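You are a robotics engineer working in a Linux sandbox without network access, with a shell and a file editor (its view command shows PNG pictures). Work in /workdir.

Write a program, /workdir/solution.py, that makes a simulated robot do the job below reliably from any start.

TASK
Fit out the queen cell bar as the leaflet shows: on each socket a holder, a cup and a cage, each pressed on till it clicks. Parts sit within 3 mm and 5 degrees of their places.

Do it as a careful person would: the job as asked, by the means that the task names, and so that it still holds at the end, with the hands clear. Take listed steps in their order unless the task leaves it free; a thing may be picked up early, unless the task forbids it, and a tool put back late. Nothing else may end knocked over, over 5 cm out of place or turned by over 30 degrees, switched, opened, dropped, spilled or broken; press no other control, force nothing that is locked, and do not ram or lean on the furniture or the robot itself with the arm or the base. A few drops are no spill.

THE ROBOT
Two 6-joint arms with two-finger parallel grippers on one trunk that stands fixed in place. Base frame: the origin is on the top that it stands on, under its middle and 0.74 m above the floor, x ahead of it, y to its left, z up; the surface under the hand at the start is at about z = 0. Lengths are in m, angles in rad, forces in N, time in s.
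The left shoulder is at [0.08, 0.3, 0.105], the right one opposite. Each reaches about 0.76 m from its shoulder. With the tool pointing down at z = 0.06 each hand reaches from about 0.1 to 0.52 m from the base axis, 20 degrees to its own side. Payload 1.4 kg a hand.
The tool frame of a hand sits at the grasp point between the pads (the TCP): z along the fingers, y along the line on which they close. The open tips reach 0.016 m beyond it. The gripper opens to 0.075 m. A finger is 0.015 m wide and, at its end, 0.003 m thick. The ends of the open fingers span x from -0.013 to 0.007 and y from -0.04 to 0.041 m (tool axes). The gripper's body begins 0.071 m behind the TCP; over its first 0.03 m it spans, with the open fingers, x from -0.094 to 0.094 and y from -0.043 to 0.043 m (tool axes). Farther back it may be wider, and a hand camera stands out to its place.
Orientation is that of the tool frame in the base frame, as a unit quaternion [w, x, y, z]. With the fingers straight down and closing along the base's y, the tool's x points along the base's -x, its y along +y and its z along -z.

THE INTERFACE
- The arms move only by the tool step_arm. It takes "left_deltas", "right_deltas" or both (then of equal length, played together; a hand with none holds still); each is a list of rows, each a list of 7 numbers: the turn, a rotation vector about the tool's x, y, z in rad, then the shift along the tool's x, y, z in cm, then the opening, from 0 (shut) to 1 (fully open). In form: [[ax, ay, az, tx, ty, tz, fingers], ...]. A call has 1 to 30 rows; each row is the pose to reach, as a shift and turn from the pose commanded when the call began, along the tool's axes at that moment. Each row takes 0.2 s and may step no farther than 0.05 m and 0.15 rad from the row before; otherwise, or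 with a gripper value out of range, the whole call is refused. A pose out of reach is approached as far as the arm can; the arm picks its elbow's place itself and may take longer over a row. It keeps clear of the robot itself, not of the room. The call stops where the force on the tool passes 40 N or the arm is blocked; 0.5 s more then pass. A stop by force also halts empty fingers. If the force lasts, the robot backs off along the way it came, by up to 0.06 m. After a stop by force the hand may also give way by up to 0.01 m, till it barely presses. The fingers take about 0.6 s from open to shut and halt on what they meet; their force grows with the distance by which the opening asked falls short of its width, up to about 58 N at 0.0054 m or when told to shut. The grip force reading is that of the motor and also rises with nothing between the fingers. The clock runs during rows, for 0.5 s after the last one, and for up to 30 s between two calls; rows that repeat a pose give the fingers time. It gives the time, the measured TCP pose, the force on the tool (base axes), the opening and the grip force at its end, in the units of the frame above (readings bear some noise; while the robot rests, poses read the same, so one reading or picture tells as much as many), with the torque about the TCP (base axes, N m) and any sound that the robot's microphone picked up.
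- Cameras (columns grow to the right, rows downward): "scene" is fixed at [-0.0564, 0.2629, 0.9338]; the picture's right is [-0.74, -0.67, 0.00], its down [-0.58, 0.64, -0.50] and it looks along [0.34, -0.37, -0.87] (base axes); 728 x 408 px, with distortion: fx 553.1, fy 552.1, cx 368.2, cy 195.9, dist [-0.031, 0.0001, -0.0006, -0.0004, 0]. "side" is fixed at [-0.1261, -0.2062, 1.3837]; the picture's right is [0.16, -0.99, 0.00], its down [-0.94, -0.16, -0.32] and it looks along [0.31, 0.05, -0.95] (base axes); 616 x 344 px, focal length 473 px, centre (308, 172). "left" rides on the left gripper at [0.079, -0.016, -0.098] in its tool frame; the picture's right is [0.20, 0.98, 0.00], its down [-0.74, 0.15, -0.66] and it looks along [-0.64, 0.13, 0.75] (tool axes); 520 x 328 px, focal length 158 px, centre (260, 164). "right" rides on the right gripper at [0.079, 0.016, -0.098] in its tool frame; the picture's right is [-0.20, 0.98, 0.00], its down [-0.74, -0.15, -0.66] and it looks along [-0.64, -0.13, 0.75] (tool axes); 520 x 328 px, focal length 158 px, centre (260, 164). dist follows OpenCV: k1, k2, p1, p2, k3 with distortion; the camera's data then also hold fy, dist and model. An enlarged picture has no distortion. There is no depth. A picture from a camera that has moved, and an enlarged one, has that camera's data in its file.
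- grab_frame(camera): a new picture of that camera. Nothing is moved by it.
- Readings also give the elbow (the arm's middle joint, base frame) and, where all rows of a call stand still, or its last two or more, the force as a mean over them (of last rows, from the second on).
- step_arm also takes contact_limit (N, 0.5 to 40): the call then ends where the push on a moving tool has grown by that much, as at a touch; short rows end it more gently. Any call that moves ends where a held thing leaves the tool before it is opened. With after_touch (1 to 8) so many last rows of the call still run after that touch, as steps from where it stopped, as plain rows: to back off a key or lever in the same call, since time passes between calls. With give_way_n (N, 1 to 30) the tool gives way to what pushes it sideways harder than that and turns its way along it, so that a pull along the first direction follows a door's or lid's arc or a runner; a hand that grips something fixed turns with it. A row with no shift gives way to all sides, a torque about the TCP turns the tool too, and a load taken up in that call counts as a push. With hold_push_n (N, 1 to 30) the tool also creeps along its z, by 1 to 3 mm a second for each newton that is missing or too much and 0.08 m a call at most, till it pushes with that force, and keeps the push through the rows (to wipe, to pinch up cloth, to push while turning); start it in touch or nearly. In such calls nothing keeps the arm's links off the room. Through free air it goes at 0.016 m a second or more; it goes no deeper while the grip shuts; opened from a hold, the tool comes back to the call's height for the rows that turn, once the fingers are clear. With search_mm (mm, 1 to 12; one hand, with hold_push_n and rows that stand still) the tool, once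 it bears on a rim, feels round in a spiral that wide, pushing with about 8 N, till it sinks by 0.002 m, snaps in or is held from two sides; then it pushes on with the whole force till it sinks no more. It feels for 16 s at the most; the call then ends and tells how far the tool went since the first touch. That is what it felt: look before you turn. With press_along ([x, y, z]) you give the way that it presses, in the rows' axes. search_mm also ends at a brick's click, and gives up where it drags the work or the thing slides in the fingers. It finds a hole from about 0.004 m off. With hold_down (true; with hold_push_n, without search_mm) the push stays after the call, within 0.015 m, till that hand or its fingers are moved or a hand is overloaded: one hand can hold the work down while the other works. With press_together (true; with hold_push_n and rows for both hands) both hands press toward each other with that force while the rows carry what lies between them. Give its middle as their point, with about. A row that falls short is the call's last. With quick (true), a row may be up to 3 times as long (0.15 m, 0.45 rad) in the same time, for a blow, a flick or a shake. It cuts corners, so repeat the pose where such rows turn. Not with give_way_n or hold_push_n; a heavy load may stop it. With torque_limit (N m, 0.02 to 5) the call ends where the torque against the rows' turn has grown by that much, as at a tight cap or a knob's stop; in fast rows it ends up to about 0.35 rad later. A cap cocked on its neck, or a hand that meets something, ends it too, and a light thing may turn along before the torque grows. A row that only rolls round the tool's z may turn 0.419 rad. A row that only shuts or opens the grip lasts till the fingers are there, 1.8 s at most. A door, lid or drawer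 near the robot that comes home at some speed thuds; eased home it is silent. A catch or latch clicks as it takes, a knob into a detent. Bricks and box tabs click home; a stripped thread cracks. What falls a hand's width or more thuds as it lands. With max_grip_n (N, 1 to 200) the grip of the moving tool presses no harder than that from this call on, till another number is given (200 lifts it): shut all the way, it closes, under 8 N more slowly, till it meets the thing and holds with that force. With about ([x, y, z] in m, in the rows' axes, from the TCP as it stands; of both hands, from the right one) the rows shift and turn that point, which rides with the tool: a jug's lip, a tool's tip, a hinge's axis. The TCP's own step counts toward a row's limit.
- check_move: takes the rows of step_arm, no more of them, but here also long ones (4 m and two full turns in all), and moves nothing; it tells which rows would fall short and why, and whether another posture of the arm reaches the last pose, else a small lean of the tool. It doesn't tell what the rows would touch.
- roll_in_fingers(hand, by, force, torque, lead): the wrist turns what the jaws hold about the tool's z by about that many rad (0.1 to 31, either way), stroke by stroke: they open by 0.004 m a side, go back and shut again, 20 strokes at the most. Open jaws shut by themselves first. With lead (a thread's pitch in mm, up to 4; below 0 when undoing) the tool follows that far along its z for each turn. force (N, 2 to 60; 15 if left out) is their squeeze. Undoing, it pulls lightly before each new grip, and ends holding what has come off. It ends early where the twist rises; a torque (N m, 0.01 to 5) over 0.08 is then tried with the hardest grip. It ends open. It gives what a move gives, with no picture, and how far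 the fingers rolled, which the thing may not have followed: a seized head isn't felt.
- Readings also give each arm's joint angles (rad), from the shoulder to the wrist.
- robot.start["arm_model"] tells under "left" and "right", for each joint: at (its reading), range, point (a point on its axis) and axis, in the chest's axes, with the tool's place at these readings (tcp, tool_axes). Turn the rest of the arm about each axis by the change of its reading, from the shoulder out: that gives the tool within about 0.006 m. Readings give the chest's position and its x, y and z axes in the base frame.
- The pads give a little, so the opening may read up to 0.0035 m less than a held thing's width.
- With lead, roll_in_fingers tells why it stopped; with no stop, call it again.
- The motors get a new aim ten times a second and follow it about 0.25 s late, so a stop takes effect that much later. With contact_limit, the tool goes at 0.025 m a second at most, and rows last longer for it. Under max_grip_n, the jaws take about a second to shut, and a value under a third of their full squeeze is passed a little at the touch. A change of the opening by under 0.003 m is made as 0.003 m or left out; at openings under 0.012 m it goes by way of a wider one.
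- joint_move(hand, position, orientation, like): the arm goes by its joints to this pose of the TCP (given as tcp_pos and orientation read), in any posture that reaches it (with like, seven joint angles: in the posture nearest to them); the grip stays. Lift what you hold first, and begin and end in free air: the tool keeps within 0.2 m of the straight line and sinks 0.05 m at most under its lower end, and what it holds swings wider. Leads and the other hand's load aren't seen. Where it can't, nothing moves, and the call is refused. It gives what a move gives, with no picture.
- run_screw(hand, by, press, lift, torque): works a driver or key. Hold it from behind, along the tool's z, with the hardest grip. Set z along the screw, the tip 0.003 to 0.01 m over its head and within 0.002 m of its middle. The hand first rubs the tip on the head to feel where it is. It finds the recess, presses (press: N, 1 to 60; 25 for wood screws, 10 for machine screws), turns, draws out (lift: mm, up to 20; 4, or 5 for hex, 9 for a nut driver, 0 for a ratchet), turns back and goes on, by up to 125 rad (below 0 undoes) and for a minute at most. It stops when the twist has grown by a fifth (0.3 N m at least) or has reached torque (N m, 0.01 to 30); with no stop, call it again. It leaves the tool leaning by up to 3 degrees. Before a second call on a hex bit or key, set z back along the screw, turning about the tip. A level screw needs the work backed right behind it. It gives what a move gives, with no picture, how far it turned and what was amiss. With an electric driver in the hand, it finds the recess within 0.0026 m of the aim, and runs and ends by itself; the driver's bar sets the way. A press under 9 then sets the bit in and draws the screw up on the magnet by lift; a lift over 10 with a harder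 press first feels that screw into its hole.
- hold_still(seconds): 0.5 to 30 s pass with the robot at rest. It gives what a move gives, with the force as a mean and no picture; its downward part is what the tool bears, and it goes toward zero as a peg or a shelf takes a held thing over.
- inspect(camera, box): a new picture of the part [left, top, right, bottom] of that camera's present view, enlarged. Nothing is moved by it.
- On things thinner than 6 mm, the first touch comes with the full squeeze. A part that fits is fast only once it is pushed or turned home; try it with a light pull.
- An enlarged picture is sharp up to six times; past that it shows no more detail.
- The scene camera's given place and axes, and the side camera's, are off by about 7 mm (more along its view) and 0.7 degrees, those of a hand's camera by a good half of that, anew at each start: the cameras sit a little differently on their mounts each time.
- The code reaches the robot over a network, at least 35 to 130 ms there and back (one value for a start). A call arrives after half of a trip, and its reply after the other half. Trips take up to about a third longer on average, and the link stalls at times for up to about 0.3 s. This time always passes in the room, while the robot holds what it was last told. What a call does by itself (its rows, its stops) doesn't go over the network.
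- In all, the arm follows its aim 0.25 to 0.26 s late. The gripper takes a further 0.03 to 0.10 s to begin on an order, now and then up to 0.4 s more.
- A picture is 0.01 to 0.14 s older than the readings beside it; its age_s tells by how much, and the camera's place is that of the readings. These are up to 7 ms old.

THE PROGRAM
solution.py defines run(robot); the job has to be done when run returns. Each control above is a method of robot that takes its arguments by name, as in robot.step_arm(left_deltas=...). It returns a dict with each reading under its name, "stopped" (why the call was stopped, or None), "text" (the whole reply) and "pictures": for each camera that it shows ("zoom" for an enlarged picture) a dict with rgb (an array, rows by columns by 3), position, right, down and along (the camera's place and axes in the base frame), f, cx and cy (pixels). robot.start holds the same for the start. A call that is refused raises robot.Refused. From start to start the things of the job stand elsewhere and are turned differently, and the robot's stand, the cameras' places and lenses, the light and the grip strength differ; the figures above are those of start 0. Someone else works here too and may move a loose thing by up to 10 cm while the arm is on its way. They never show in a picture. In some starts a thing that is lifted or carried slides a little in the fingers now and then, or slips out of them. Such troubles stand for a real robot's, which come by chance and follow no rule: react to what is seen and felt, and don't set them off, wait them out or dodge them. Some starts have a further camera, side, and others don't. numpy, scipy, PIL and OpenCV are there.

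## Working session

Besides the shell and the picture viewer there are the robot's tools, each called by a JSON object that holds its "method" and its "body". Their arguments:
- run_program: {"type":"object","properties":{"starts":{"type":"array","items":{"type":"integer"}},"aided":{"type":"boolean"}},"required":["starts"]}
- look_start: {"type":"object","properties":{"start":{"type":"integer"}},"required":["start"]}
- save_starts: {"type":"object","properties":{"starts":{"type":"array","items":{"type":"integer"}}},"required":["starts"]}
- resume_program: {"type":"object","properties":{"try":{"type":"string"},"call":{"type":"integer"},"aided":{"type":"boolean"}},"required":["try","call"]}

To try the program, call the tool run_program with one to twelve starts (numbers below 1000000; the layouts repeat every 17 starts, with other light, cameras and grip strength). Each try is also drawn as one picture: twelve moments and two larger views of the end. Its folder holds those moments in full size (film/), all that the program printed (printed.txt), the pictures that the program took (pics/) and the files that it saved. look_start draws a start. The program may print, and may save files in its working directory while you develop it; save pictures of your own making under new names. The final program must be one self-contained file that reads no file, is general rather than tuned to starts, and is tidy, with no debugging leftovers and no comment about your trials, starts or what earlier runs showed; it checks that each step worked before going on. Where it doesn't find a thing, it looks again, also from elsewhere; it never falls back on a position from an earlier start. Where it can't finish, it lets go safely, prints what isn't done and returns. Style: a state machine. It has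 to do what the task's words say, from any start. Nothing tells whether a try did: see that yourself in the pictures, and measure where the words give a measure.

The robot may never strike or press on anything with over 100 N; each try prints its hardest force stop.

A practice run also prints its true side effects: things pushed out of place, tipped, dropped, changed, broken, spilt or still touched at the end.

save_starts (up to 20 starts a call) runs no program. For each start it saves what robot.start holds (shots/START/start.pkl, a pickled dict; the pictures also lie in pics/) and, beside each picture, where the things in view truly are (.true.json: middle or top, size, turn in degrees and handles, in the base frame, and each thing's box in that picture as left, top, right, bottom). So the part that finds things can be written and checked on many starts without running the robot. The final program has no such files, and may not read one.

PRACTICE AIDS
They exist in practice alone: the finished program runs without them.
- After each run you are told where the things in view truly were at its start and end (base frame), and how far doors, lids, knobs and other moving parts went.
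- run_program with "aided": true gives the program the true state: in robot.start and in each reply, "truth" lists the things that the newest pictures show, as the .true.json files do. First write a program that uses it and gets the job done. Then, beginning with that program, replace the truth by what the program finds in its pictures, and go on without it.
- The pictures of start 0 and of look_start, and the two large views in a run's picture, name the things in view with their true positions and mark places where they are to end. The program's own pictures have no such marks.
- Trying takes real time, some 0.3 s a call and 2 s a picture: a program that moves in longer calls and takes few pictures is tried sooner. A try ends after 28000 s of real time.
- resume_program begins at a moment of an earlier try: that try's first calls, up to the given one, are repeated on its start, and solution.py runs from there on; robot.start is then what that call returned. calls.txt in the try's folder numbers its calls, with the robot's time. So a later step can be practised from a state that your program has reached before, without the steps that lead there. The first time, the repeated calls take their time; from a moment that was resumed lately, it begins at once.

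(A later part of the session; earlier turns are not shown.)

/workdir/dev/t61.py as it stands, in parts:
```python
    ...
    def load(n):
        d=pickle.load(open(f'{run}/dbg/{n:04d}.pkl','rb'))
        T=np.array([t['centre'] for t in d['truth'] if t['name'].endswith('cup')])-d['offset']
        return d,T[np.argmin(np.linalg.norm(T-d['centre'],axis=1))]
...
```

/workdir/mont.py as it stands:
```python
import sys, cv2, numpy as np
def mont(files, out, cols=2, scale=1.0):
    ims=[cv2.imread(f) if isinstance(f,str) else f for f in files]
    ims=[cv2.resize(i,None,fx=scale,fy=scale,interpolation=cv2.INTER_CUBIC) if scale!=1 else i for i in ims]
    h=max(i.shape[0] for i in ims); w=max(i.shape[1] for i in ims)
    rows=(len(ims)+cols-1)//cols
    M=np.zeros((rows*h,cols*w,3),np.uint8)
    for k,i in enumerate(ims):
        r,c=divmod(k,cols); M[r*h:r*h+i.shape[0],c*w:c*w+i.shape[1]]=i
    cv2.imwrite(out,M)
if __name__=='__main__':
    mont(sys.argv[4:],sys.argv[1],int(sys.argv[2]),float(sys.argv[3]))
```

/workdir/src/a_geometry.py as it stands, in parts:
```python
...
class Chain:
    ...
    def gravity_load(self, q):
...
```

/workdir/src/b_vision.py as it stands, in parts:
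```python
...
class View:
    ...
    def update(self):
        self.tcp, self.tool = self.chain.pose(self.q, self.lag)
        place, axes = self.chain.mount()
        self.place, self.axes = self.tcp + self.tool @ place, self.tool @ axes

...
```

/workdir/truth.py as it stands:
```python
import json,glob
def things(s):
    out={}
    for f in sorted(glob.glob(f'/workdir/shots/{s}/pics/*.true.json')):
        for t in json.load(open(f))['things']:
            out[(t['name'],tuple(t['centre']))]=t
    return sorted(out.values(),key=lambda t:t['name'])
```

```bash
cd /workdir/dev && cat common.py | head -40; cat > t62.py <<'E'
from common import *
np.set_printoptions(precision=1,suppress=True,linewidth=220)
for f in sorted(glob.glob('/workdir/runs/%s_start*/shifts.txt'%sys.argv[1])):
    run=f[:-11];D=np.loadtxt(f)
    st=pickle.load(open(sorted(glob.glob(run+'/ck/*.pkl'))[0],'rb'))[1]
    for a in st['arms']:
        c=object.__new__(Chain);c.__dict__.update(a['chain'])
        d=D[D[:,0]==(a['side']=='left')]
        if len(d)<60: continue
        q0,aim0,ch,q,aim=[d[:,2+6*k:8+6*k] for k in range(5)]
        L=c.gravity_load(q)
        print(run[-10:],a['side'],len(d))
        for j in range(6):
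            s=''
            for sign in (1,-1):
                m=(np.sign(ch[:,j])==sign)&(sign*(q-q0)[:,j]>0.003)
                y=sign*(aim-q)[m,j]*1e3;x=np.abs(L[m,j])
                A=np.c_[np.ones(len(x)),x] if j in (1,2,3) else np.ones((len(x),1))
                w=np.ones(len(x))
                for _ in range(5):
                    co=np.linalg.lstsq(A*w[:,None],y*w,rcond=None)[0];r=y-A@co;w=1/np.sqrt(1+(r/3)**2)
                stuck=((np.sign(ch[:,j])==sign)&(np.abs(ch[:,j])>0.004)&(np.abs((q-q0)[:,j])<0.001)).sum()
                s+=' | %+d n%3d stuck%3d co %s mad %.1f rng %s'%(sign,m.sum(),stuck,co,np.median(np.abs(r)),np.percentile(y,[5,50,95]))
            print('  j',j,'load',np.percentile(L[:,j],[5,95]),s)
E
python3 t62.py 030
```

```text
import sys,pickle,time,glob,json; sys.path.insert(0,'/workdir')
from mont import mont
from truth import things
for _f in sorted(glob.glob('/workdir/src/*.py')): exec(compile(open(_f).read(),_f,'exec'))
np.set_printoptions(precision=2,suppress=True,linewidth=200)
def load_survey(s):
    d=pickle.load(open(f'/workdir/runs/007_start{s}/log.pkl','rb'));st=pickle.load(open(f'/workdir/shots/{s}/start.pkl','rb'))
    chains={h:Chain(d['model'][h],np.array(d['chest']),st['pictures'][h]) for h in('right','left')}
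    views=[];gv={}
    for h,ch in chains.items():
        white=white_of([st['pictures'][h]['rgb']]+[L['pic']['rgb'] for L in d['log'] if L['hand']==h])
        for L in d['log']:
            if L['hand']!=h: continue
            q=np.array(L['r'][h+'_joint angles'])[Chain.JOINTS]
            views.append(View(L['pic'],white,ch,ch.readings_of(L['pic'],q),np.clip((L['q']-q)/[.003,.008,.01,.008,.008,.008],-1,1),0.))
        gv[h]=[View(p,white,ch,ch.readings_of(p,np.array(r[h+'_joint angles'])[Chain.JOINTS]),0.,r[h+'_finger_gap']) for r,p in d['grip'][h][:2]]
    return chains,views,gv
def draw(view,items,scale=1,crop=None):
    im=np.clip(view.layer('rgb'),0,255).astype(np.uint8)[:,:,::-1]
    im=cv2.resize(im,None,fx=scale,fy=scale,interpolation=cv2.INTER_CUBIC);U=[]
    for it in items:
        _,uv,n=visible_edges(view,*it);U.append(uv)
        for u in uv: cv2.circle(im,tuple(int(round(x)) for x in (u+.5)*scale-.5),0 if scale<2 else 1,(255,0,255),-1)
    if crop:
        c=((view.project(items[0][1])[0]+.5)*scale).astype(int);im=np.pad(im,((crop,crop),(crop,crop),(0,0)));c=np.clip(c,0,np.array(im.shape[1::-1])-2*crop)
        im=im[c[1]:c[1]+2*crop,c[0]:c[0]+2*crop]
    return np.ascontiguousarray(im)
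exec(open('/workdir/exp/base.py').read())
def bgr(v): return np.ascontiguousarray(np.clip(v.layer('rgb'),0,255).astype(np.uint8)[:,:,::-1])
def sheet(run,sel=None,cols=3,scale=1,out='/workdir/v/a.png'):
    d=load(run+'/state.pkl');ims=[]
    for i,(tag,v,k,c,A) in enumerate(d['pics']):
        if sel is not None and i not in sel: continue
        im=draw(v,[(Bar(k) if isinstance(k,int) else {x.name:x for x in KINDS}[k],c,A)])
        cv2.putText(im,'%d %s'%(i,tag),(5,15),0,.5,(0,255,255),1);ims.append(im)
    mont(ims,out,cols,scale);return d
class FakeRobot:
    def __init__(s,n): s.start=pickle.load(open(f'/workdir/shots/{n}/start.pkl','rb'))
def trace(*a): pass
KN={k.name:k for k in KINDS}
030_start1 right 226
  j 0 load [0. 0.]  | +1 n 57 stuck  1 co [7.6] mad 1.9 rng [-2.4  7.6 10.7] | -1 n 25 stuck  0 co [6.7] mad 2.1 rng [ 1.8  6.8 11.3]
  j 1 load [ 4.7 11.9]  | +1 n 41 stuck  2 co [11.5  0.8] mad 1.7 rng [ 8.9 17.3 21.4] | -1 n 66 stuck  3 co [-0.1  3. ] mad 2.9 rng [-1.9 22.1 27.6]
  j 2 load [4.5 5.2]  | +1 n 52 stuck  4 co [18.9 -0.7] mad 2.4 rng [ 8.3 14.9 20.5] | -1 n 31 stuck  0 co [-18.    6.8] mad 3.4 rng [ 6.2 15.6 23.3]
  j 3 load [-0.2  1.1]  | +1 n 64 stuck  4 co [10.8  7.1] mad 2.7 rng [ 1.6 14.1 21.8] | -1 n 74 stuck  7 co [14.7  4.3] mad 3.3 rng [10.2 17.9 25.9]
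  j 4 load [-0.4  0.4]  | +1 n 80 stuck  2 co [14.9] mad 3.2 rng [ 9.3 15.  25.4] | -1 n 58 stuck  5 co [19.3] mad 3.3 rng [13.3 19.3 26.2]
  j 5 load [-0.  0.]  | +1 n 95 stuck  0 co [9.4] mad 2.1 rng [ 5.1  9.6 14. ] | -1 n 45 stuck  1 co [11.3] mad 2.0 rng [ 7.4 11.2 17.7]
030_start1 left 116
  j 0 load [0. 0.]  | +1 n 29 stuck  4 co [7.2] mad 3.2 rng [-2.2  7.3 14.6] | -1 n 10 stuck  0 co [1.4] mad 2.2 rng [-1.9  1.5  6.4]
  j 1 load [ 4.6 11.1]  | +1 n 24 stuck  3 co [6.9 1. ] mad 3.7 rng [ 5.9 12.7 19.4] | -1 n 32 stuck  2 co [-9.5  4. ] mad 3.6 rng [-8.8 17.9 26.5]
  j 2 load [4.9 5.4]  | +1 n 26 stuck  1 co [-23.7   7.8] mad 3.1 rng [ 9.  15.4 22.5] | -1 n 19 stuck  0 co [-21.6   7.5] mad 2.1 rng [ 6.1 15.1 20.7]
  j 3 load [-0.   0.9]  | +1 n 36 stuck  0 co [12.2  5.2] mad 2.2 rng [10.  15.8 22.8] | -1 n 42 stuck  1 co [14.4  8.4] mad 2.7 rng [13.6 20.4 37.3]
  j 4 load [-0.   0.3]  | +1 n 40 stuck  0 co [16.2] mad 2.5 rng [12.7 16.3 21.6] | -1 n 22 stuck  0 co [19.7] mad 1.1 rng [16.1 19.6 25.4]
  j 5 load [-0.  0.]  | +1 n 50 stuck  1 co [13.] mad 2.1 rng [ 7.9 13.2 18.1] | -1 n 23 stuck  0 co [11.] mad 2.2 rng [ 7.9 11.5 14.8]
030_start7 left 326
  j 0 load [0. 0.]  | +1 n 52 stuck  1 co [8.5] mad 2.1 rng [-0.5  8.1 12.3] | -1 n 37 stuck  1 co [6.1] mad 2.4 rng [-2.7  6.2 10.5]
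  j 1 load [4.7 8.7]  | +1 n 87 stuck  0 co [3.5 2.1] mad 1.6 rng [ 9.5 16.2 22.3] | -1 n 64 stuck  1 co [-0.2  3.3] mad 2.2 rng [ 1.9 19.6 25.4]
  j 2 load [4.6 5.4]  | +1 n 35 stuck  0 co [-5.5  3.5] mad 1.3 rng [ 7.5 12.8 17. ] | -1 n 54 stuck  0 co [-3.7  4.3] mad 2.4 rng [11.9 18.4 22.3]
  j 3 load [0.  1.1]  | +1 n145 stuck  9 co [10.1  6.1] mad 2.3 rng [ 8.7 15.3 22.1] | -1 n 91 stuck  4 co [10.6  6.3] mad 2.9 rng [ 8.9 16.4 24.2]
  j 4 load [-0.4  0. ]  | +1 n 91 stuck  1 co [14.6] mad 2.7 rng [ 9.4 14.6 20.9] | -1 n 95 stuck  4 co [12.9] mad 2.3 rng [ 7.5 12.8 20.5]
  j 5 load [-0.  0.]  | +1 n119 stuck  0 co [15.6] mad 1.5 rng [11.8 15.6 19.4] | -1 n 81 stuck  1 co [13.6] mad 1.6 rng [10.7 13.6 17.5]
030_start9 left 331
  j 0 load [0. 0.]  | +1 n 93 stuck  4 co [8.1] mad 2.5 rng [ 3.8  8.3 21.1] | -1 n 39 stuck  0 co [2.9] mad 2.9 rng [-1.5  2.7  6.9]
  j 1 load [2.1 5.2]  | +1 n 69 stuck 30 co [3.1 1.9] mad 1.9 rng [ 6.2 11.2 22.1] | -1 n108 stuck  1 co [8.6 1.5] mad 2.4 rng [ 4.9 14.6 19.8]
  j 2 load [4.4 5.6]  | +1 n 71 stuck  0 co [19.8 -0.8] mad 2.0 rng [10.5 15.9 20.8] | -1 n 69 stuck  0 co [9.8 1.9] mad 1.7 rng [15.8 19.7 23.9]
  j 3 load [-0.   1.1]  | +1 n 86 stuck  8 co [13.4  4. ] mad 2.1 rng [11.1 15.6 22.9] | -1 n124 stuck 41 co [16.5  3.4] mad 2.6 rng [12.1 19.1 29.8]
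  j 4 load [-0.1  0.3]  | +1 n121 stuck  2 co [13.5] mad 3.6 rng [ 6.9 13.7 24.2] | -1 n 68 stuck 12 co [16.3] mad 4.3 rng [ 7.1 16.1 26.3]
  j 5 load [-0.  0.]  | +1 n143 stuck  4 co [13.9] mad 2.1 rng [ 7.3 13.9 18.1] | -1 n 47 stuck  1 co [12.3] mad 2.1 rng [ 8.7 12.4 16.3]
```

```bash
cd /workdir/dev && cat > t63.py <<'E'
from common import *
np.set_printoptions(precision=1,suppress=True,linewidth=220)
S=[]
for f in sorted(sum([glob.glob('/workdir/runs/%s_start*/shifts.txt'%a) for a in sys.argv[1:]],[])):
    run=f[:-11];D=np.loadtxt(f)
    st=pickle.load(open(sorted(glob.glob(run+'/ck/*.pkl'))[0],'rb'))[1]
    for a in st['arms']:
        c=object.__new__(Chain);c.__dict__.update(a['chain'])
        d=D[D[:,0]==(a['side']=='left')]
        q0,aim0,ch,q,aim=[d[:,2+6*k:8+6*k] for k in range(5)]
        S.append((q0,ch,q,aim,np.abs(c.gravity_load(q0+ch))))
def ev(base,k,rate=.5,win=.012):
    E=[[] for _ in range(6)]
    for q0,ch,q,aim,L in S:
        off={1:np.zeros(6),-1:np.zeros(6)}
        for i in range(len(q)):
            way=np.sign(ch[i]);f=np.array(base)/1e3+np.array(k)/1e3*L[i]
            for sign in (1,-1):
                b=sign*(aim[i]-q[i])-f
                for j in range(6):
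                    if way[j]==sign and sign*(q[i]-q0[i])[j]>0.002: E[j].append(b[j]-off[sign][j])
                off[sign]+=rate*((way==sign)&(np.abs(b)<win))*(b-off[sign])
    return np.array([np.sqrt(np.mean(np.minimum(np.abs(e),.012)**2))*1e3 for e in E])
print('now',ev([6,12,16,12,12,12],[0]*6))
for rate in (.2,.35,.5):
    print(rate,ev([6,3,3,12,14,12],[0,2.1,2.6,5,5,0],rate),ev([6,0,0,12,14,12],[0,2.6,3.2,5,5,0],rate),ev([6,6,6,12,12,12],[0,1.7,2,7,8,0],rate))
E
python3 t63.py 029 030
```

```text
now [4.6 5.6 3.6 4.7 4.  3.1]
0.2 [4.8 5.2 3.5 4.4 3.9 2.9] [4.8 5.2 3.5 4.4 3.9 2.9] [4.8 5.3 3.5 4.4 3.9 2.9]
0.35 [4.7 5.2 3.5 4.5 3.8 3. ] [4.7 5.2 3.5 4.5 3.8 3. ] [4.7 5.3 3.5 4.5 3.7 3. ]
0.5 [4.6 5.2 3.6 4.6 3.8 3.1] [4.6 5.2 3.6 4.6 3.8 3.1] [4.6 5.2 3.6 4.6 3.7 3.1]
```

```bash
cd /workdir/dev && cat >> t63.py <<'E'
def ev2(base,k,rate=.5,lo=-.2,hi=1.9):
    E=[[] for _ in range(6)]
    for q0,ch,q,aim,L in S:
        off={1:np.ones(6),-1:np.ones(6)}
        for i in range(len(q)):
            way=np.sign(ch[i]);f=np.array(base)/1e3+np.array(k)/1e3*L[i]
            for sign in (1,-1):
                b=sign*(aim[i]-q[i])/f
                for j in range(6):
                    if way[j]==sign and sign*(q[i]-q0[i])[j]>0.002: E[j].append((b[j]-off[sign][j])*f[j])
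                off[sign]+=rate*((way==sign)&(b>lo)&(b<hi))*(b-off[sign])
    return np.array([np.sqrt(np.mean(np.minimum(np.abs(e),.012)**2))*1e3 for e in E])
for rate in (.2,.35,.5):
    print(rate,ev2([7,3,3,12,14,12],[0,2.1,2.6,5,5,0],rate),ev2([7,3,3,12,14,12],[0,2.1,2.6,5,5,0],rate,0,1.8),ev2([7,3,3,12,14,12],[0,2.1,2.6,5,5,0],rate,0,2))
E
python3 t63.py 029 030 | tail -3; cd ..; cat src/e_finding.py | sed -n 47,271p
```

```text
0.2 [5.1 5.3 3.5 4.4 3.9 2.9] [5.1 5.3 3.5 4.4 3.9 2.9] [5.1 5.3 3.5 4.4 3.9 2.9]
0.35 [5.  5.2 3.6 4.5 3.8 3. ] [5.  5.2 3.5 4.5 3.8 3. ] [5.  5.3 3.5 4.5 3.8 3. ]
0.5 [4.9 5.2 3.7 4.7 3.8 3.1] [4.9 5.2 3.6 4.6 3.8 3.1] [4.9 5.3 3.6 4.6 3.8 3.1]
class Mosaic:
    """What a set of views shows of the table, laid on the plan."""

    def __init__(self, views):
        self.views, self.qualities = views, []
        self.free = np.zeros(Plan.SHAPE, np.float32)
        colours, pale, weights = 0.0, 0.0, np.full((2,) + Plan.SHAPE, 1e-3, np.float32)
        for view in views:
            layers, quality = from_above(view, [kind.name for kind in KINDS], 0.008)
            colours, weights[0] = colours + quality * np.array(layers), weights[0] + quality
            self.qualities.append((255 * quality).astype(np.uint8))
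            layers, quality = from_above(view, ["holder"], Bar.TOP)
            pale, weights[1] = pale + quality * layers[0], weights[1] + quality
            layers, quality = from_above(view, ["table"], 0.0)
            self.free = np.maximum(self.free, layers[0] * (quality > 0.02))
            view.layers.clear()
        self.bulky = cv2.morphologyEx((self.free < 0.5).astype(np.uint8), cv2.MORPH_OPEN, Plan.disc(0.05)) > 0
        self.colours, self.pale = dict(zip(KINDS, colours / weights[0])), pale / weights[1]

    def views_of(self, point, count):
        """The views that show a point best."""
        merits = [quality[Plan.cell(point)] / np.linalg.norm(view.place - point)
                  for view, quality in zip(self.views, self.qualities)]
        return [self.views[k].around(point) for k in np.argsort(merits)[::-1][:count] if merits[k] > 0]

    def bar(self):
        """The bar's fit, from its row of pale patches with table on either side; or None."""
        best = (0.0, None, None)
        for angle in np.radians(np.arange(-180, 0, 3)):
            along, across = stencil(angle, 0.19)
            gaps = np.abs(along % Bar.PITCH - Bar.PITCH / 2) < Bar.PITCH / 2 - Bar.PLATE
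            patches = gaps & (along < Bar.HALF_LENGTH) & (across < Bar.HALF_WIDTH)
            dark = ~patches & (along < 0.19) & (across < 0.024)
            score = mean_under(self.pale, patches / patches.sum() - 1.5 * dark / dark.sum())
            cell = np.unravel_index(score.argmax(), Plan.SHAPE)
            if score[cell] > best[0]:
                best = (score[cell], Plan.place(cell, Bar.TOP), spun(angle, 2))
        if best[0] < 0.15:
            return None
        views = sorted(self.views, key=lambda view: np.linalg.norm(view.place - best[1]))[:5]
        fit = Fit(views, Bar(), best[1], best[2], belief([0.006, 0.006, 0.003], [0.003, 0.003, 0.05]), reach=0.004)
        for view in views:
            view.layers.clear()
        return fit if fit.support > 0.3 else None

    def candidates(self, kind):
        """Places of the right colour and size for a kind of part, with the way that it may lie."""
        colour, found = self.colours[kind], []
        shapes = [(0.0, 0.0)] + [(a, kind.length / 2) for a in np.radians(np.arange(0, 180, 10)) if kind is CAGE]
        scores = []
        for angle, half in shapes:
            along, across = stencil(angle, half + kind.radius + 0.012)
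            beyond = np.maximum(along - half, across - kind.radius) if half else np.hypot(along, across) - kind.radius
            inner, ring = beyond < -0.001, (beyond > 0.004) & (beyond < 0.011)
            scores.append(mean_under(colour, inner / inner.sum() - 1.5 * ring / ring.sum())
                          + 0.2 * mean_under(self.free, ring / ring.sum()))
        which, score = np.argmax(scores, 0), np.max(scores, 0) * ~self.bulky
        while score.max() > 0.3 and len(found) < 12:
            cell = np.unravel_index(score.argmax(), Plan.SHAPE)
            angle, half = shapes[which[cell]]
            found.append((Plan.place(cell, 0.0), angle if half else None))
            Plan.draw(score, found[-1][0], heading(angle) * half, kind.radius + 0.004, 0)
        return found

    def parts(self, kinds, bar, blockers=()):
        """The parts of these kinds that are not on the bar, the largest first."""
        parts = []
        for kind in sorted(kinds, key=lambda kind: -kind.length):
            for place, angle in self.candidates(kind):
                views = self.views_of(place + UP * kind.radius, 3)
                on_bar = np.all(np.abs((place - bar.centre) @ bar.axes)[:2] < [Bar.HALF_LENGTH + 0.02, Bar.HALF_WIDTH])
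                part = None if on_bar or not views else recognise(views, kind, place, 0.006, angle, blockers)
                if part and part.distance_to(parts) > 0.3 * kind.radius and part.distance_to(blockers) > 0.8 * kind.radius:
                    parts.append(part)
        return parts


def stencil(angle, radius):
    """Distances along and across a line through the middle of a square of plan cells."""
    n = int(radius / Plan.CELL + 0.5)
    x, y = np.mgrid[-n:n + 1, -n:n + 1] * Plan.CELL
    return np.abs(x * np.cos(angle) + y * np.sin(angle)), np.abs(y * np.cos(angle) - x * np.sin(angle))


def mean_under(image, weights):
    return cv2.filter2D(image, -1, weights.astype(np.float32), borderType=cv2.BORDER_CONSTANT)


def recognise(views, kind, place, reach, angle=None, blockers=()):
    """The part that rests near place, standing or lying; None if there is none."""
    ground = place * [1, 1, 0] + UP * max(0.0, place[2] - kind.length / 2)
    full = np.arange(0, (2 if kind is HOLDER else 1) * np.pi, np.pi / 12)
    angles = full if angle is None else angle + np.array([0.0, -0.15, 0.15])
    best, fits = 0.0, []
    for tilt, favour in kind.attitudes:
        axes = np.sin(tilt) * heading(angles if abs(np.cos(tilt)) < 0.9 else np.zeros(1)) + np.cos(tilt) * UP
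        poses, trials = [(ground + UP * kind.lowest(axis), frame_of(axis)) for axis in axes], []
        for view in views:
            trials.append(match_at_rest(view, kind, poses, reach, blockers))
            if trials[-1][0] > 1.3:
                poses = [(poses[0][0], trials[-1][1].axes)]
        merit = favour * sum(merit for merit, _ in trials)
        if merit > best:
            best, fits = merit, [fit for merit, fit in trials if merit > 1.05 and fit.support > 0.55]
    fits = [fit for fit in fits if colour_share(fit.views[0], kind, fit.centre, fit.axis)
            > (0.15 + 0.15 * fit.axis[2] ** 2) * ramp(fit.support, 1.1, 0.8)]
    if not fits:
        return None
    axis = fits[0].axis
    evidence = 1.0 if kind is HOLDER else sum(top_evidence(fit) * np.sign(fit.axis @ axis) for fit in fits)
    return Part(kind, np.median([fit.centre for fit in fits], 0), axis if evidence >= 0 else -axis, abs(evidence))


def match_at_rest(view, kind, poses, reach, blockers):
    """(merit, fit) of the best of these resting poses; a lying cage may also slope."""
    height = poses[0][0][2]
    score, centre, axes = best_match(view, kind, poses, [reach, reach, 0.004], blockers)
    if kind is CAGE and abs(axes[2, 2]) < 0.5:
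        poses = [(centre + UP * abs(slope) * 0.03, axes @ rot([turn, slope, 0]))
                 for turn in (0, -0.08, 0.08) for slope in (0, -0.1, 0.1, -0.22, 0.22)]
        score, centre, axes = best_match(view, kind, poses, 0.004, blockers)
    if score < 0.2:
        return 0.0, None
    slope = 0.06 if kind is CAGE else 0.03
    fit = Fit([view], kind, centre, axes, belief([0.01, 0.01, 0.003], [slope, slope, 0.2]), blockers,
              expected=np.r_[centre[:2], height])
    return score + fit.support, fit


def colour_share(view, kind, centre, axis):
    """How much of a part's side, or of its upper rim, has the part's colour in a view."""
    spread = np.mgrid[-2:3, -2:3].reshape(2, -1).T / 2
    sideways = unit(np.cross(axis, centre - view.place))
    patches = [centre + spread @ [0.35 * kind.length * axis, 0.7 * kind.radius * sideways]]
    if is_standing(axis):
        patches.append(centre + UP * kind.length / 2 + heading(np.arange(12) * np.pi / 6) * (kind.bore + 0.0005))
    patches = [points[~view.hidden_by_hand(points)] for points in patches]
    return max(view.sample(view.layer(kind.name), view.project(points)[0]).mean() if len(points) else 0.0
               for points in patches)


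def top_evidence(fit):
    """From -1 to 1, positive if the fit's axis points to the part's top: a cup's open end, a cage's closed one."""
    view, kind, axis = fit.views[0], fit.shape, fit.axis
    end = np.sign((view.place - fit.centre) @ axis)
    middle = fit.centre + axis * end * kind.length / 2
    radii = np.r_[np.array([0.25, 0.5, 0.72]) * kind.bore, (kind.bore + kind.radius) / 2 - 0.0001]
    face = (radii[:, None, None] * heading(np.arange(0, 2 * np.pi, np.pi / 12))).reshape(-1, 3)
    points = middle + face @ frame_of(axis).T
    uv, depth = view.project(points)
    shown = view.inside(uv) & ~view.hidden_by_hand(points)
    rim = np.arange(len(face)) >= 72
    if (shown & ~rim).sum() < 36 or (shown & rim).sum() < 8:
        return 0.0
    size = kind.bore * view.f / depth.mean() * abs(unit(view.place - middle) @ axis)
    light = np.log(view.sample(cv2.GaussianBlur(view.layer("rgb")[..., 0], (0, 0), 0.1 + size / 24), uv) + 1)
    if is_standing(axis):
        hollow = (np.median(light[shown & rim]) - np.median(light[shown & ~rim])) / 0.16
    else:
        plane, inner = face[shown & ~rim] + UP, light[shown & ~rim]
        shading = plane @ np.linalg.lstsq(plane, inner, rcond=None)[0]
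        hollow = np.ptp(np.percentile([inner, inner - shading], [8, 92], axis=1), axis=0).min() / (0.04 if kind is CUP else 0.085)
    DEV_H[:] = [size, hollow]  # DEV
    return float(end * ramp(size, 1.5, 12.0) * np.clip(np.log(max(hollow, 0.1)) * 1.5, -1, 1) * (1 if kind is CUP else -1))
DEV_H, DEV_S = [0, 0], [0, 0, 0]  # DEV


def swung_cage(view, held):
    """A held cage that may have swung about the pads, as far as its outline shows."""
    part = held.in_room(view.tcp, view.tool)
    frame = np.column_stack([np.cross(view.tool[:, 1], part.axis), view.tool[:, 1], part.axis])
    lever = part.axis * (([0, 0, 0.009] - held.centre) @ held.axis)
    swings = [rot(frame[:, 1] * angle) for angle in np.linspace(-0.14, 0.14, 15)]
    poses = [(part.centre + lever - swing @ lever, swing @ frame) for swing in swings]
    score, centre, axes = best_match(view, CAGE, poses, [0.0, 0.0007, 0.0], frame=frame)
    at_pads = np.block([[np.eye(3), -skew(lever)], [np.zeros((3, 3)), np.eye(3)]])
    fit = Fit([view], CAGE, centre, axes, at_pads.T @ belief([0.0003, 0.0005, 0.0003], [0.01, 0.03, 0.1], frame) @ at_pads)
    DEV_S[:] = [score, fit.support, np.degrees(rotvec(fit.axes @ frame.T) @ frame[:, 1])]  # DEV
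    return held.at(fit.centre, fit.axis).in_tool(view.tcp, view.tool) if score > 0.25 and fit.support > 0.6 else held


def slid_part(before, now, held):
    """A held part that may have slid along its axis from one view to another; None if it looks otherwise."""
    part, reach = held.in_room(before.tcp, before.tool), held.kind.length / 2 + 1.6 * held.kind.radius
    grid = np.mgrid[reach - 0.05:reach:0.0003, -held.kind.radius:held.kind.radius:0.0005].reshape(2, -1).T
    points, frame = part.centre + grid @ [part.axis, before.tool[:, 1]], frame_of(part.axis)
    shown = held.kind.in_outline((points - part.centre) @ frame / 1.06, (before.place - part.centre) @ frame / 1.06)
    points = points[shown & before.inside(before.project(points)[0]) & ~before.hidden_by_hand(points, 0.0012)]
    pattern = before.sample(before.layer("strokes"), before.project(points)[0])
    slides = np.arange(-0.006, 0.0101, 0.0002)
    moved = now.tcp + ((points - before.tcp) @ before.tool + slides[:, None, None] * held.axis) @ now.tool.T
    likeness = (now.sample(now.layer("strokes"), now.project(moved)[0]) * pattern).sum((1, 2)) / (pattern ** 2).sum()
    best = np.argmax(likeness - 5 * np.abs(slides))
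    DEV_H[:] = [likeness[best], likeness[np.abs(slides - slides[best]) > 0.0015].max(), slides[best] * 1e3]  # DEV
    return held.at(held.centre + slides[best] * held.axis, held.axis) if likeness[best] > 0.3 else None


def fine_calibration(chains, mosaic, bar, parts):
    """Improve the arms' errors, and the places of the bar and the parts, on their edges in every view."""
    adjustment = Adjustment(chains)
    for part in parts:
        rest = part.kind.lowest(part.axis)
        mark = adjustment.add_mark(part.kind.name, np.r_[part.centre[:2], rest], 0.004 if part.kind is CAGE else 0.001)
        for view in mosaic.views_of(part.centre, 8):
            score, centre, axes = best_match(view, part.kind, [(part.centre, frame_of(part.axis))], [0.014, 0.014, 0.004])
            fit = Fit([view], part.kind, centre, axes, belief(0.006, 0.06))
            if score > 0.35 and fit.support > 0.8:
                adjustment.add_sighting(view, mark, fit.centre, 0.003, 0.03 if part.kind is CAGE else 1.0)
    sockets = bar.centre + np.outer(Bar.SOCKETS, bar.axes[:, 0])
    marks = [adjustment.add_mark("socket", np.r_[place[:2], Bar.TOP], 0.0005) for place in sockets]
    for view in mosaic.views:
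        shown = view.inside(view.project(sockets)[0], 20) & ~view.hidden_by_hand(sockets)
        shown &= unit(sockets - view.place)[:, 2] < -0.55
        if shown.sum() > 1:
            score, centre, axes = best_match(view, Bar(), [(bar.centre, bar.axes)], [0.014, 0.014, 0.008])
            fit = Fit([view], Bar(), centre, axes, belief(0.006, 0.02), reach=0.003)
            for k in np.flatnonzero(shown & (score > 0.3) & (fit.support > 0.6)):
                adjustment.add_sighting(view, marks[k], fit.centre + fit.axes[:, 0] * Bar.SOCKETS[k], 0.003, 0.02)
        view.layers.clear()
    adjustment.solve(5)
    for view in mosaic.views:
        view.update()
    for part, mark in zip(parts, adjustment.marks):
        part.centre = mark["place"]
    return adjustment
```

```bash
cd /workdir/dev && cat t59.py; cat t47.py; sed -n 815,823p ../runs/026_start0/log.txt | cut -c1-200; grep -c LOST ../runs/0[12]*/log.txt | grep -v ":0"; python3 t59.py 26_0 309
```

```text
from pics import *
run=R_(sys.argv[1]);ims=[]
for n in sys.argv[2:]:
    v,d=load_pic(run,int(n));kind=d['shape'];place=d['extra'][1];reach=.016
    ground=place*[1,1,0]+UP*max(0,place[2]-kind.length/2)
    angles=np.arange(0,(2 if kind is HOLDER else 1)*np.pi,np.pi/12)
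    for tilt,fav in kind.attitudes:
        axes=np.sin(tilt)*heading(angles if abs(np.cos(tilt))<.9 else np.zeros(1))+np.cos(tilt)*UP
        poses=[(ground+UP*kind.lowest(a),frame_of(a)) for a in axes]
        m,f=match_at_rest(v,kind,poses,reach,())
        print(n,np.degrees(tilt),'merit %.2f'%m,f and ('sup %.2f share %.2f'%(f.support,colour_share(v,kind,f.centre,f.axis)),f.centre*1e3,f.axis))
        if f: ims.append(draw(v,[(kind,f.centre,f.axes)]))
    e=edge_image(v,kind,poses[0][1],v.f/v.project(place)[1]);ims.append(cv2.cvtColor(np.clip(e+80,0,255).astype(np.uint8),cv2.COLOR_GRAY2BGR))
mont(ims,'/workdir/v/a.png',3,1)
# recognition test on all logged approach pictures with truth
from pics import *
import os
def collect():
    rows=[]
    for run in sorted(glob.glob('/workdir/runs/0[12]*_start*')):
        if not glob.glob(run+'/ck/*.pkl'): continue
        for f in sorted(glob.glob(run+'/dbg/*.pkl')):
            d=pickle.load(open(f,'rb'))
            if d['tag'] not in('seen','UNSEEN') or not d.get('truth') or not d.get('extra'): continue
            T=[t for t in d['truth'] if t['name'].endswith(d['shape'])]
            if not T: continue
            exp=d['extra'][1]
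            t=min(T,key=lambda t:np.linalg.norm(np.array(t['centre'])-d['offset']-exp))
            c=np.array(t['centre'])-d['offset']
            if np.linalg.norm(c-exp)<.02: rows.append((run,int(f[-8:-4]),d['shape'],c,t['tilt'],exp))
    pickle.dump(rows,open('appr2.pkl','wb'));return rows
def test(kinds,rows,only=None):
    ims=[];res=Counter();errs={}
    for run,n,k,c,tilt,exp in rows:
        if k not in kinds or (only is not None and round(tilt/30)*30 not in only): continue
        v,d=load_pic(run,n);kind=KN[k]
        s=recognise([v],kind,exp,0.016)
        if s is None: out='none'
        else:
            tl=np.degrees(np.arccos(s.axis[2]));out='ok' if abs(tl-tilt)<15 else 'wrong%d'%(round(tl/30)*30)
            if out=='ok': errs.setdefault((k,round(tilt/30)*30),[]).append((s.centre-c)[2]*1e3)
        res[k,round(tilt/30)*30,out]+=1
        if out!='ok':
            r=run[-10:].replace('start','');print(r,n,k,tilt,out,end='; ')
            im=draw(v,[(kind,s.centre,frame_of(s.axis))]) if s else bgr(v);uv=v.project(c)[0].astype(int).clip(0,[520,328])
            im=np.pad(im,((100,100),(100,100),(0,0)))[uv[1]:uv[1]+200,uv[0]:uv[0]+200].copy()
            cv2.putText(im,'%s %d %s %d'%(r,n,out,tilt),(2,12),0,.42,(0,255,255),1);ims.append(im)
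    print();print(sorted(res.items()));print({k:np.percentile(e,[5,50,95]) for k,e in errs.items()})
    if ims: mont(ims[:28],'/workdir/v/a.png',7,1)
if __name__=='__main__':
    rows=collect() if '-c' in sys.argv else pickle.load(open('appr2.pkl','rb'))
    print(Counter((r[2],round(r[4]/30)*30) for r in rows))
    test(sys.argv[1:],rows)
[release] call 2717 t 2471 cpu 143 mem 278 filled [2 3 2 2 3]
  site #307 sup 1.00 n 117 [222.   -64.92  23.86] [-0.1  -0.79  0.13]
  seated #308 sup 0.92 n 114 [222.62 -65.03  71.88] tool [ 1.11  0.58 70.01] gamma -1.7 side -0.7 gap 34.7 TRUE-est [ 0.36 -0.43 -0.88] tilt 0
  >seated share 1.00 cage miss [ 0.62 -0.11  1.22]  cam [-1.    0.01] TRUE [-0.  -0.   0.2] tilt 0
[choose] call 2726 t 2479 cpu 143 mem 278 filled [3 3 2 2 3]
  PLAN cage [417.11 -88.81   9.23] [0.61 0.79 0.01] l p[425. -76.  19.] b52 t43 l10 g35 c2.5 sNone
[approach] call 2735 t 2479 cpu 144 mem 278 filled [3 3 2 2 3]
  UNSEEN #309 [417.11 -88.81   9.23] moved [0. 0. 0.] turned 0 ev 0.06 was 0.06 face [ 0.62  0.4  -0.  ] TRUE-est [-0.12  0.35  2.77] tilt 90
[choose] call 2744 t 2491 cpu 145 mem 278 filled [3 3 2 2 3]
../runs/017_start1/log.txt:3
../runs/024_start3/log.txt:1
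../runs/026_start12/log.txt:1
309 0.0 merit 0.55 ('sup 0.25 share 0.06', array([411.32, -95.88,  36.25]), array([-0.06,  0.07,  1.  ]))
309 90.0 merit 1.53 ('sup 1.00 share 0.02', array([418.42, -90.74,   9.12]), array([0.63, 0.77, 0.01]))
```

View /workdir/v/a.png

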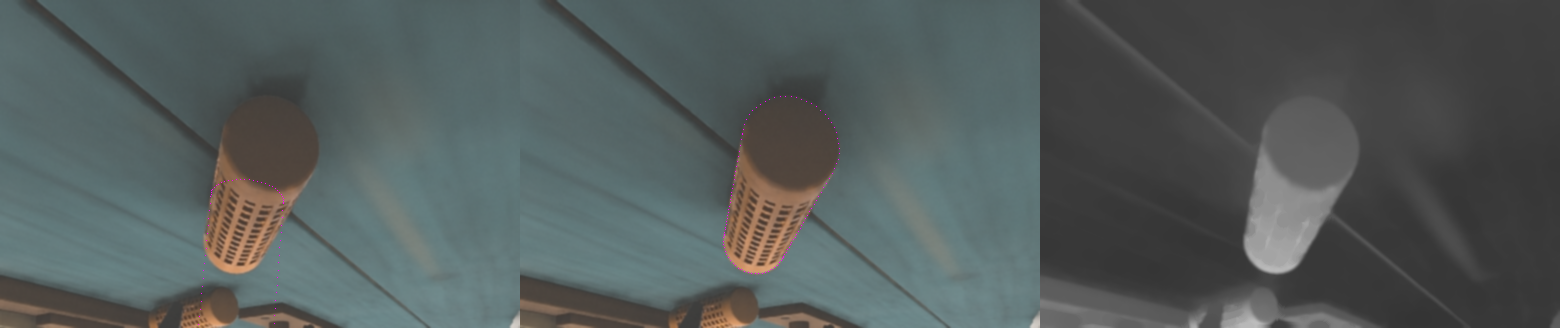

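```bash
cd /workdir; wc -l src/*.py; ls; ls runs | tail -8
```

```text
   219 src/a_geometry.py
   403 src/b_vision.py
   199 src/c_calib.py
   238 src/d_arm.py
   271 src/e_finding.py
   171 src/f_room.py
   253 src/g_planner.py
   488 src/h_job.py
  2242 total
build.py
dev
exp
mont.py
pics
runs
shots
solution.py
src
src_bak1
src_bak2
src_bak3
src_bak4
start0
truth.py
v
028_start12
028_start7
029_start1
029_start12
029_start7
030_start1
030_start7
030_start9
```

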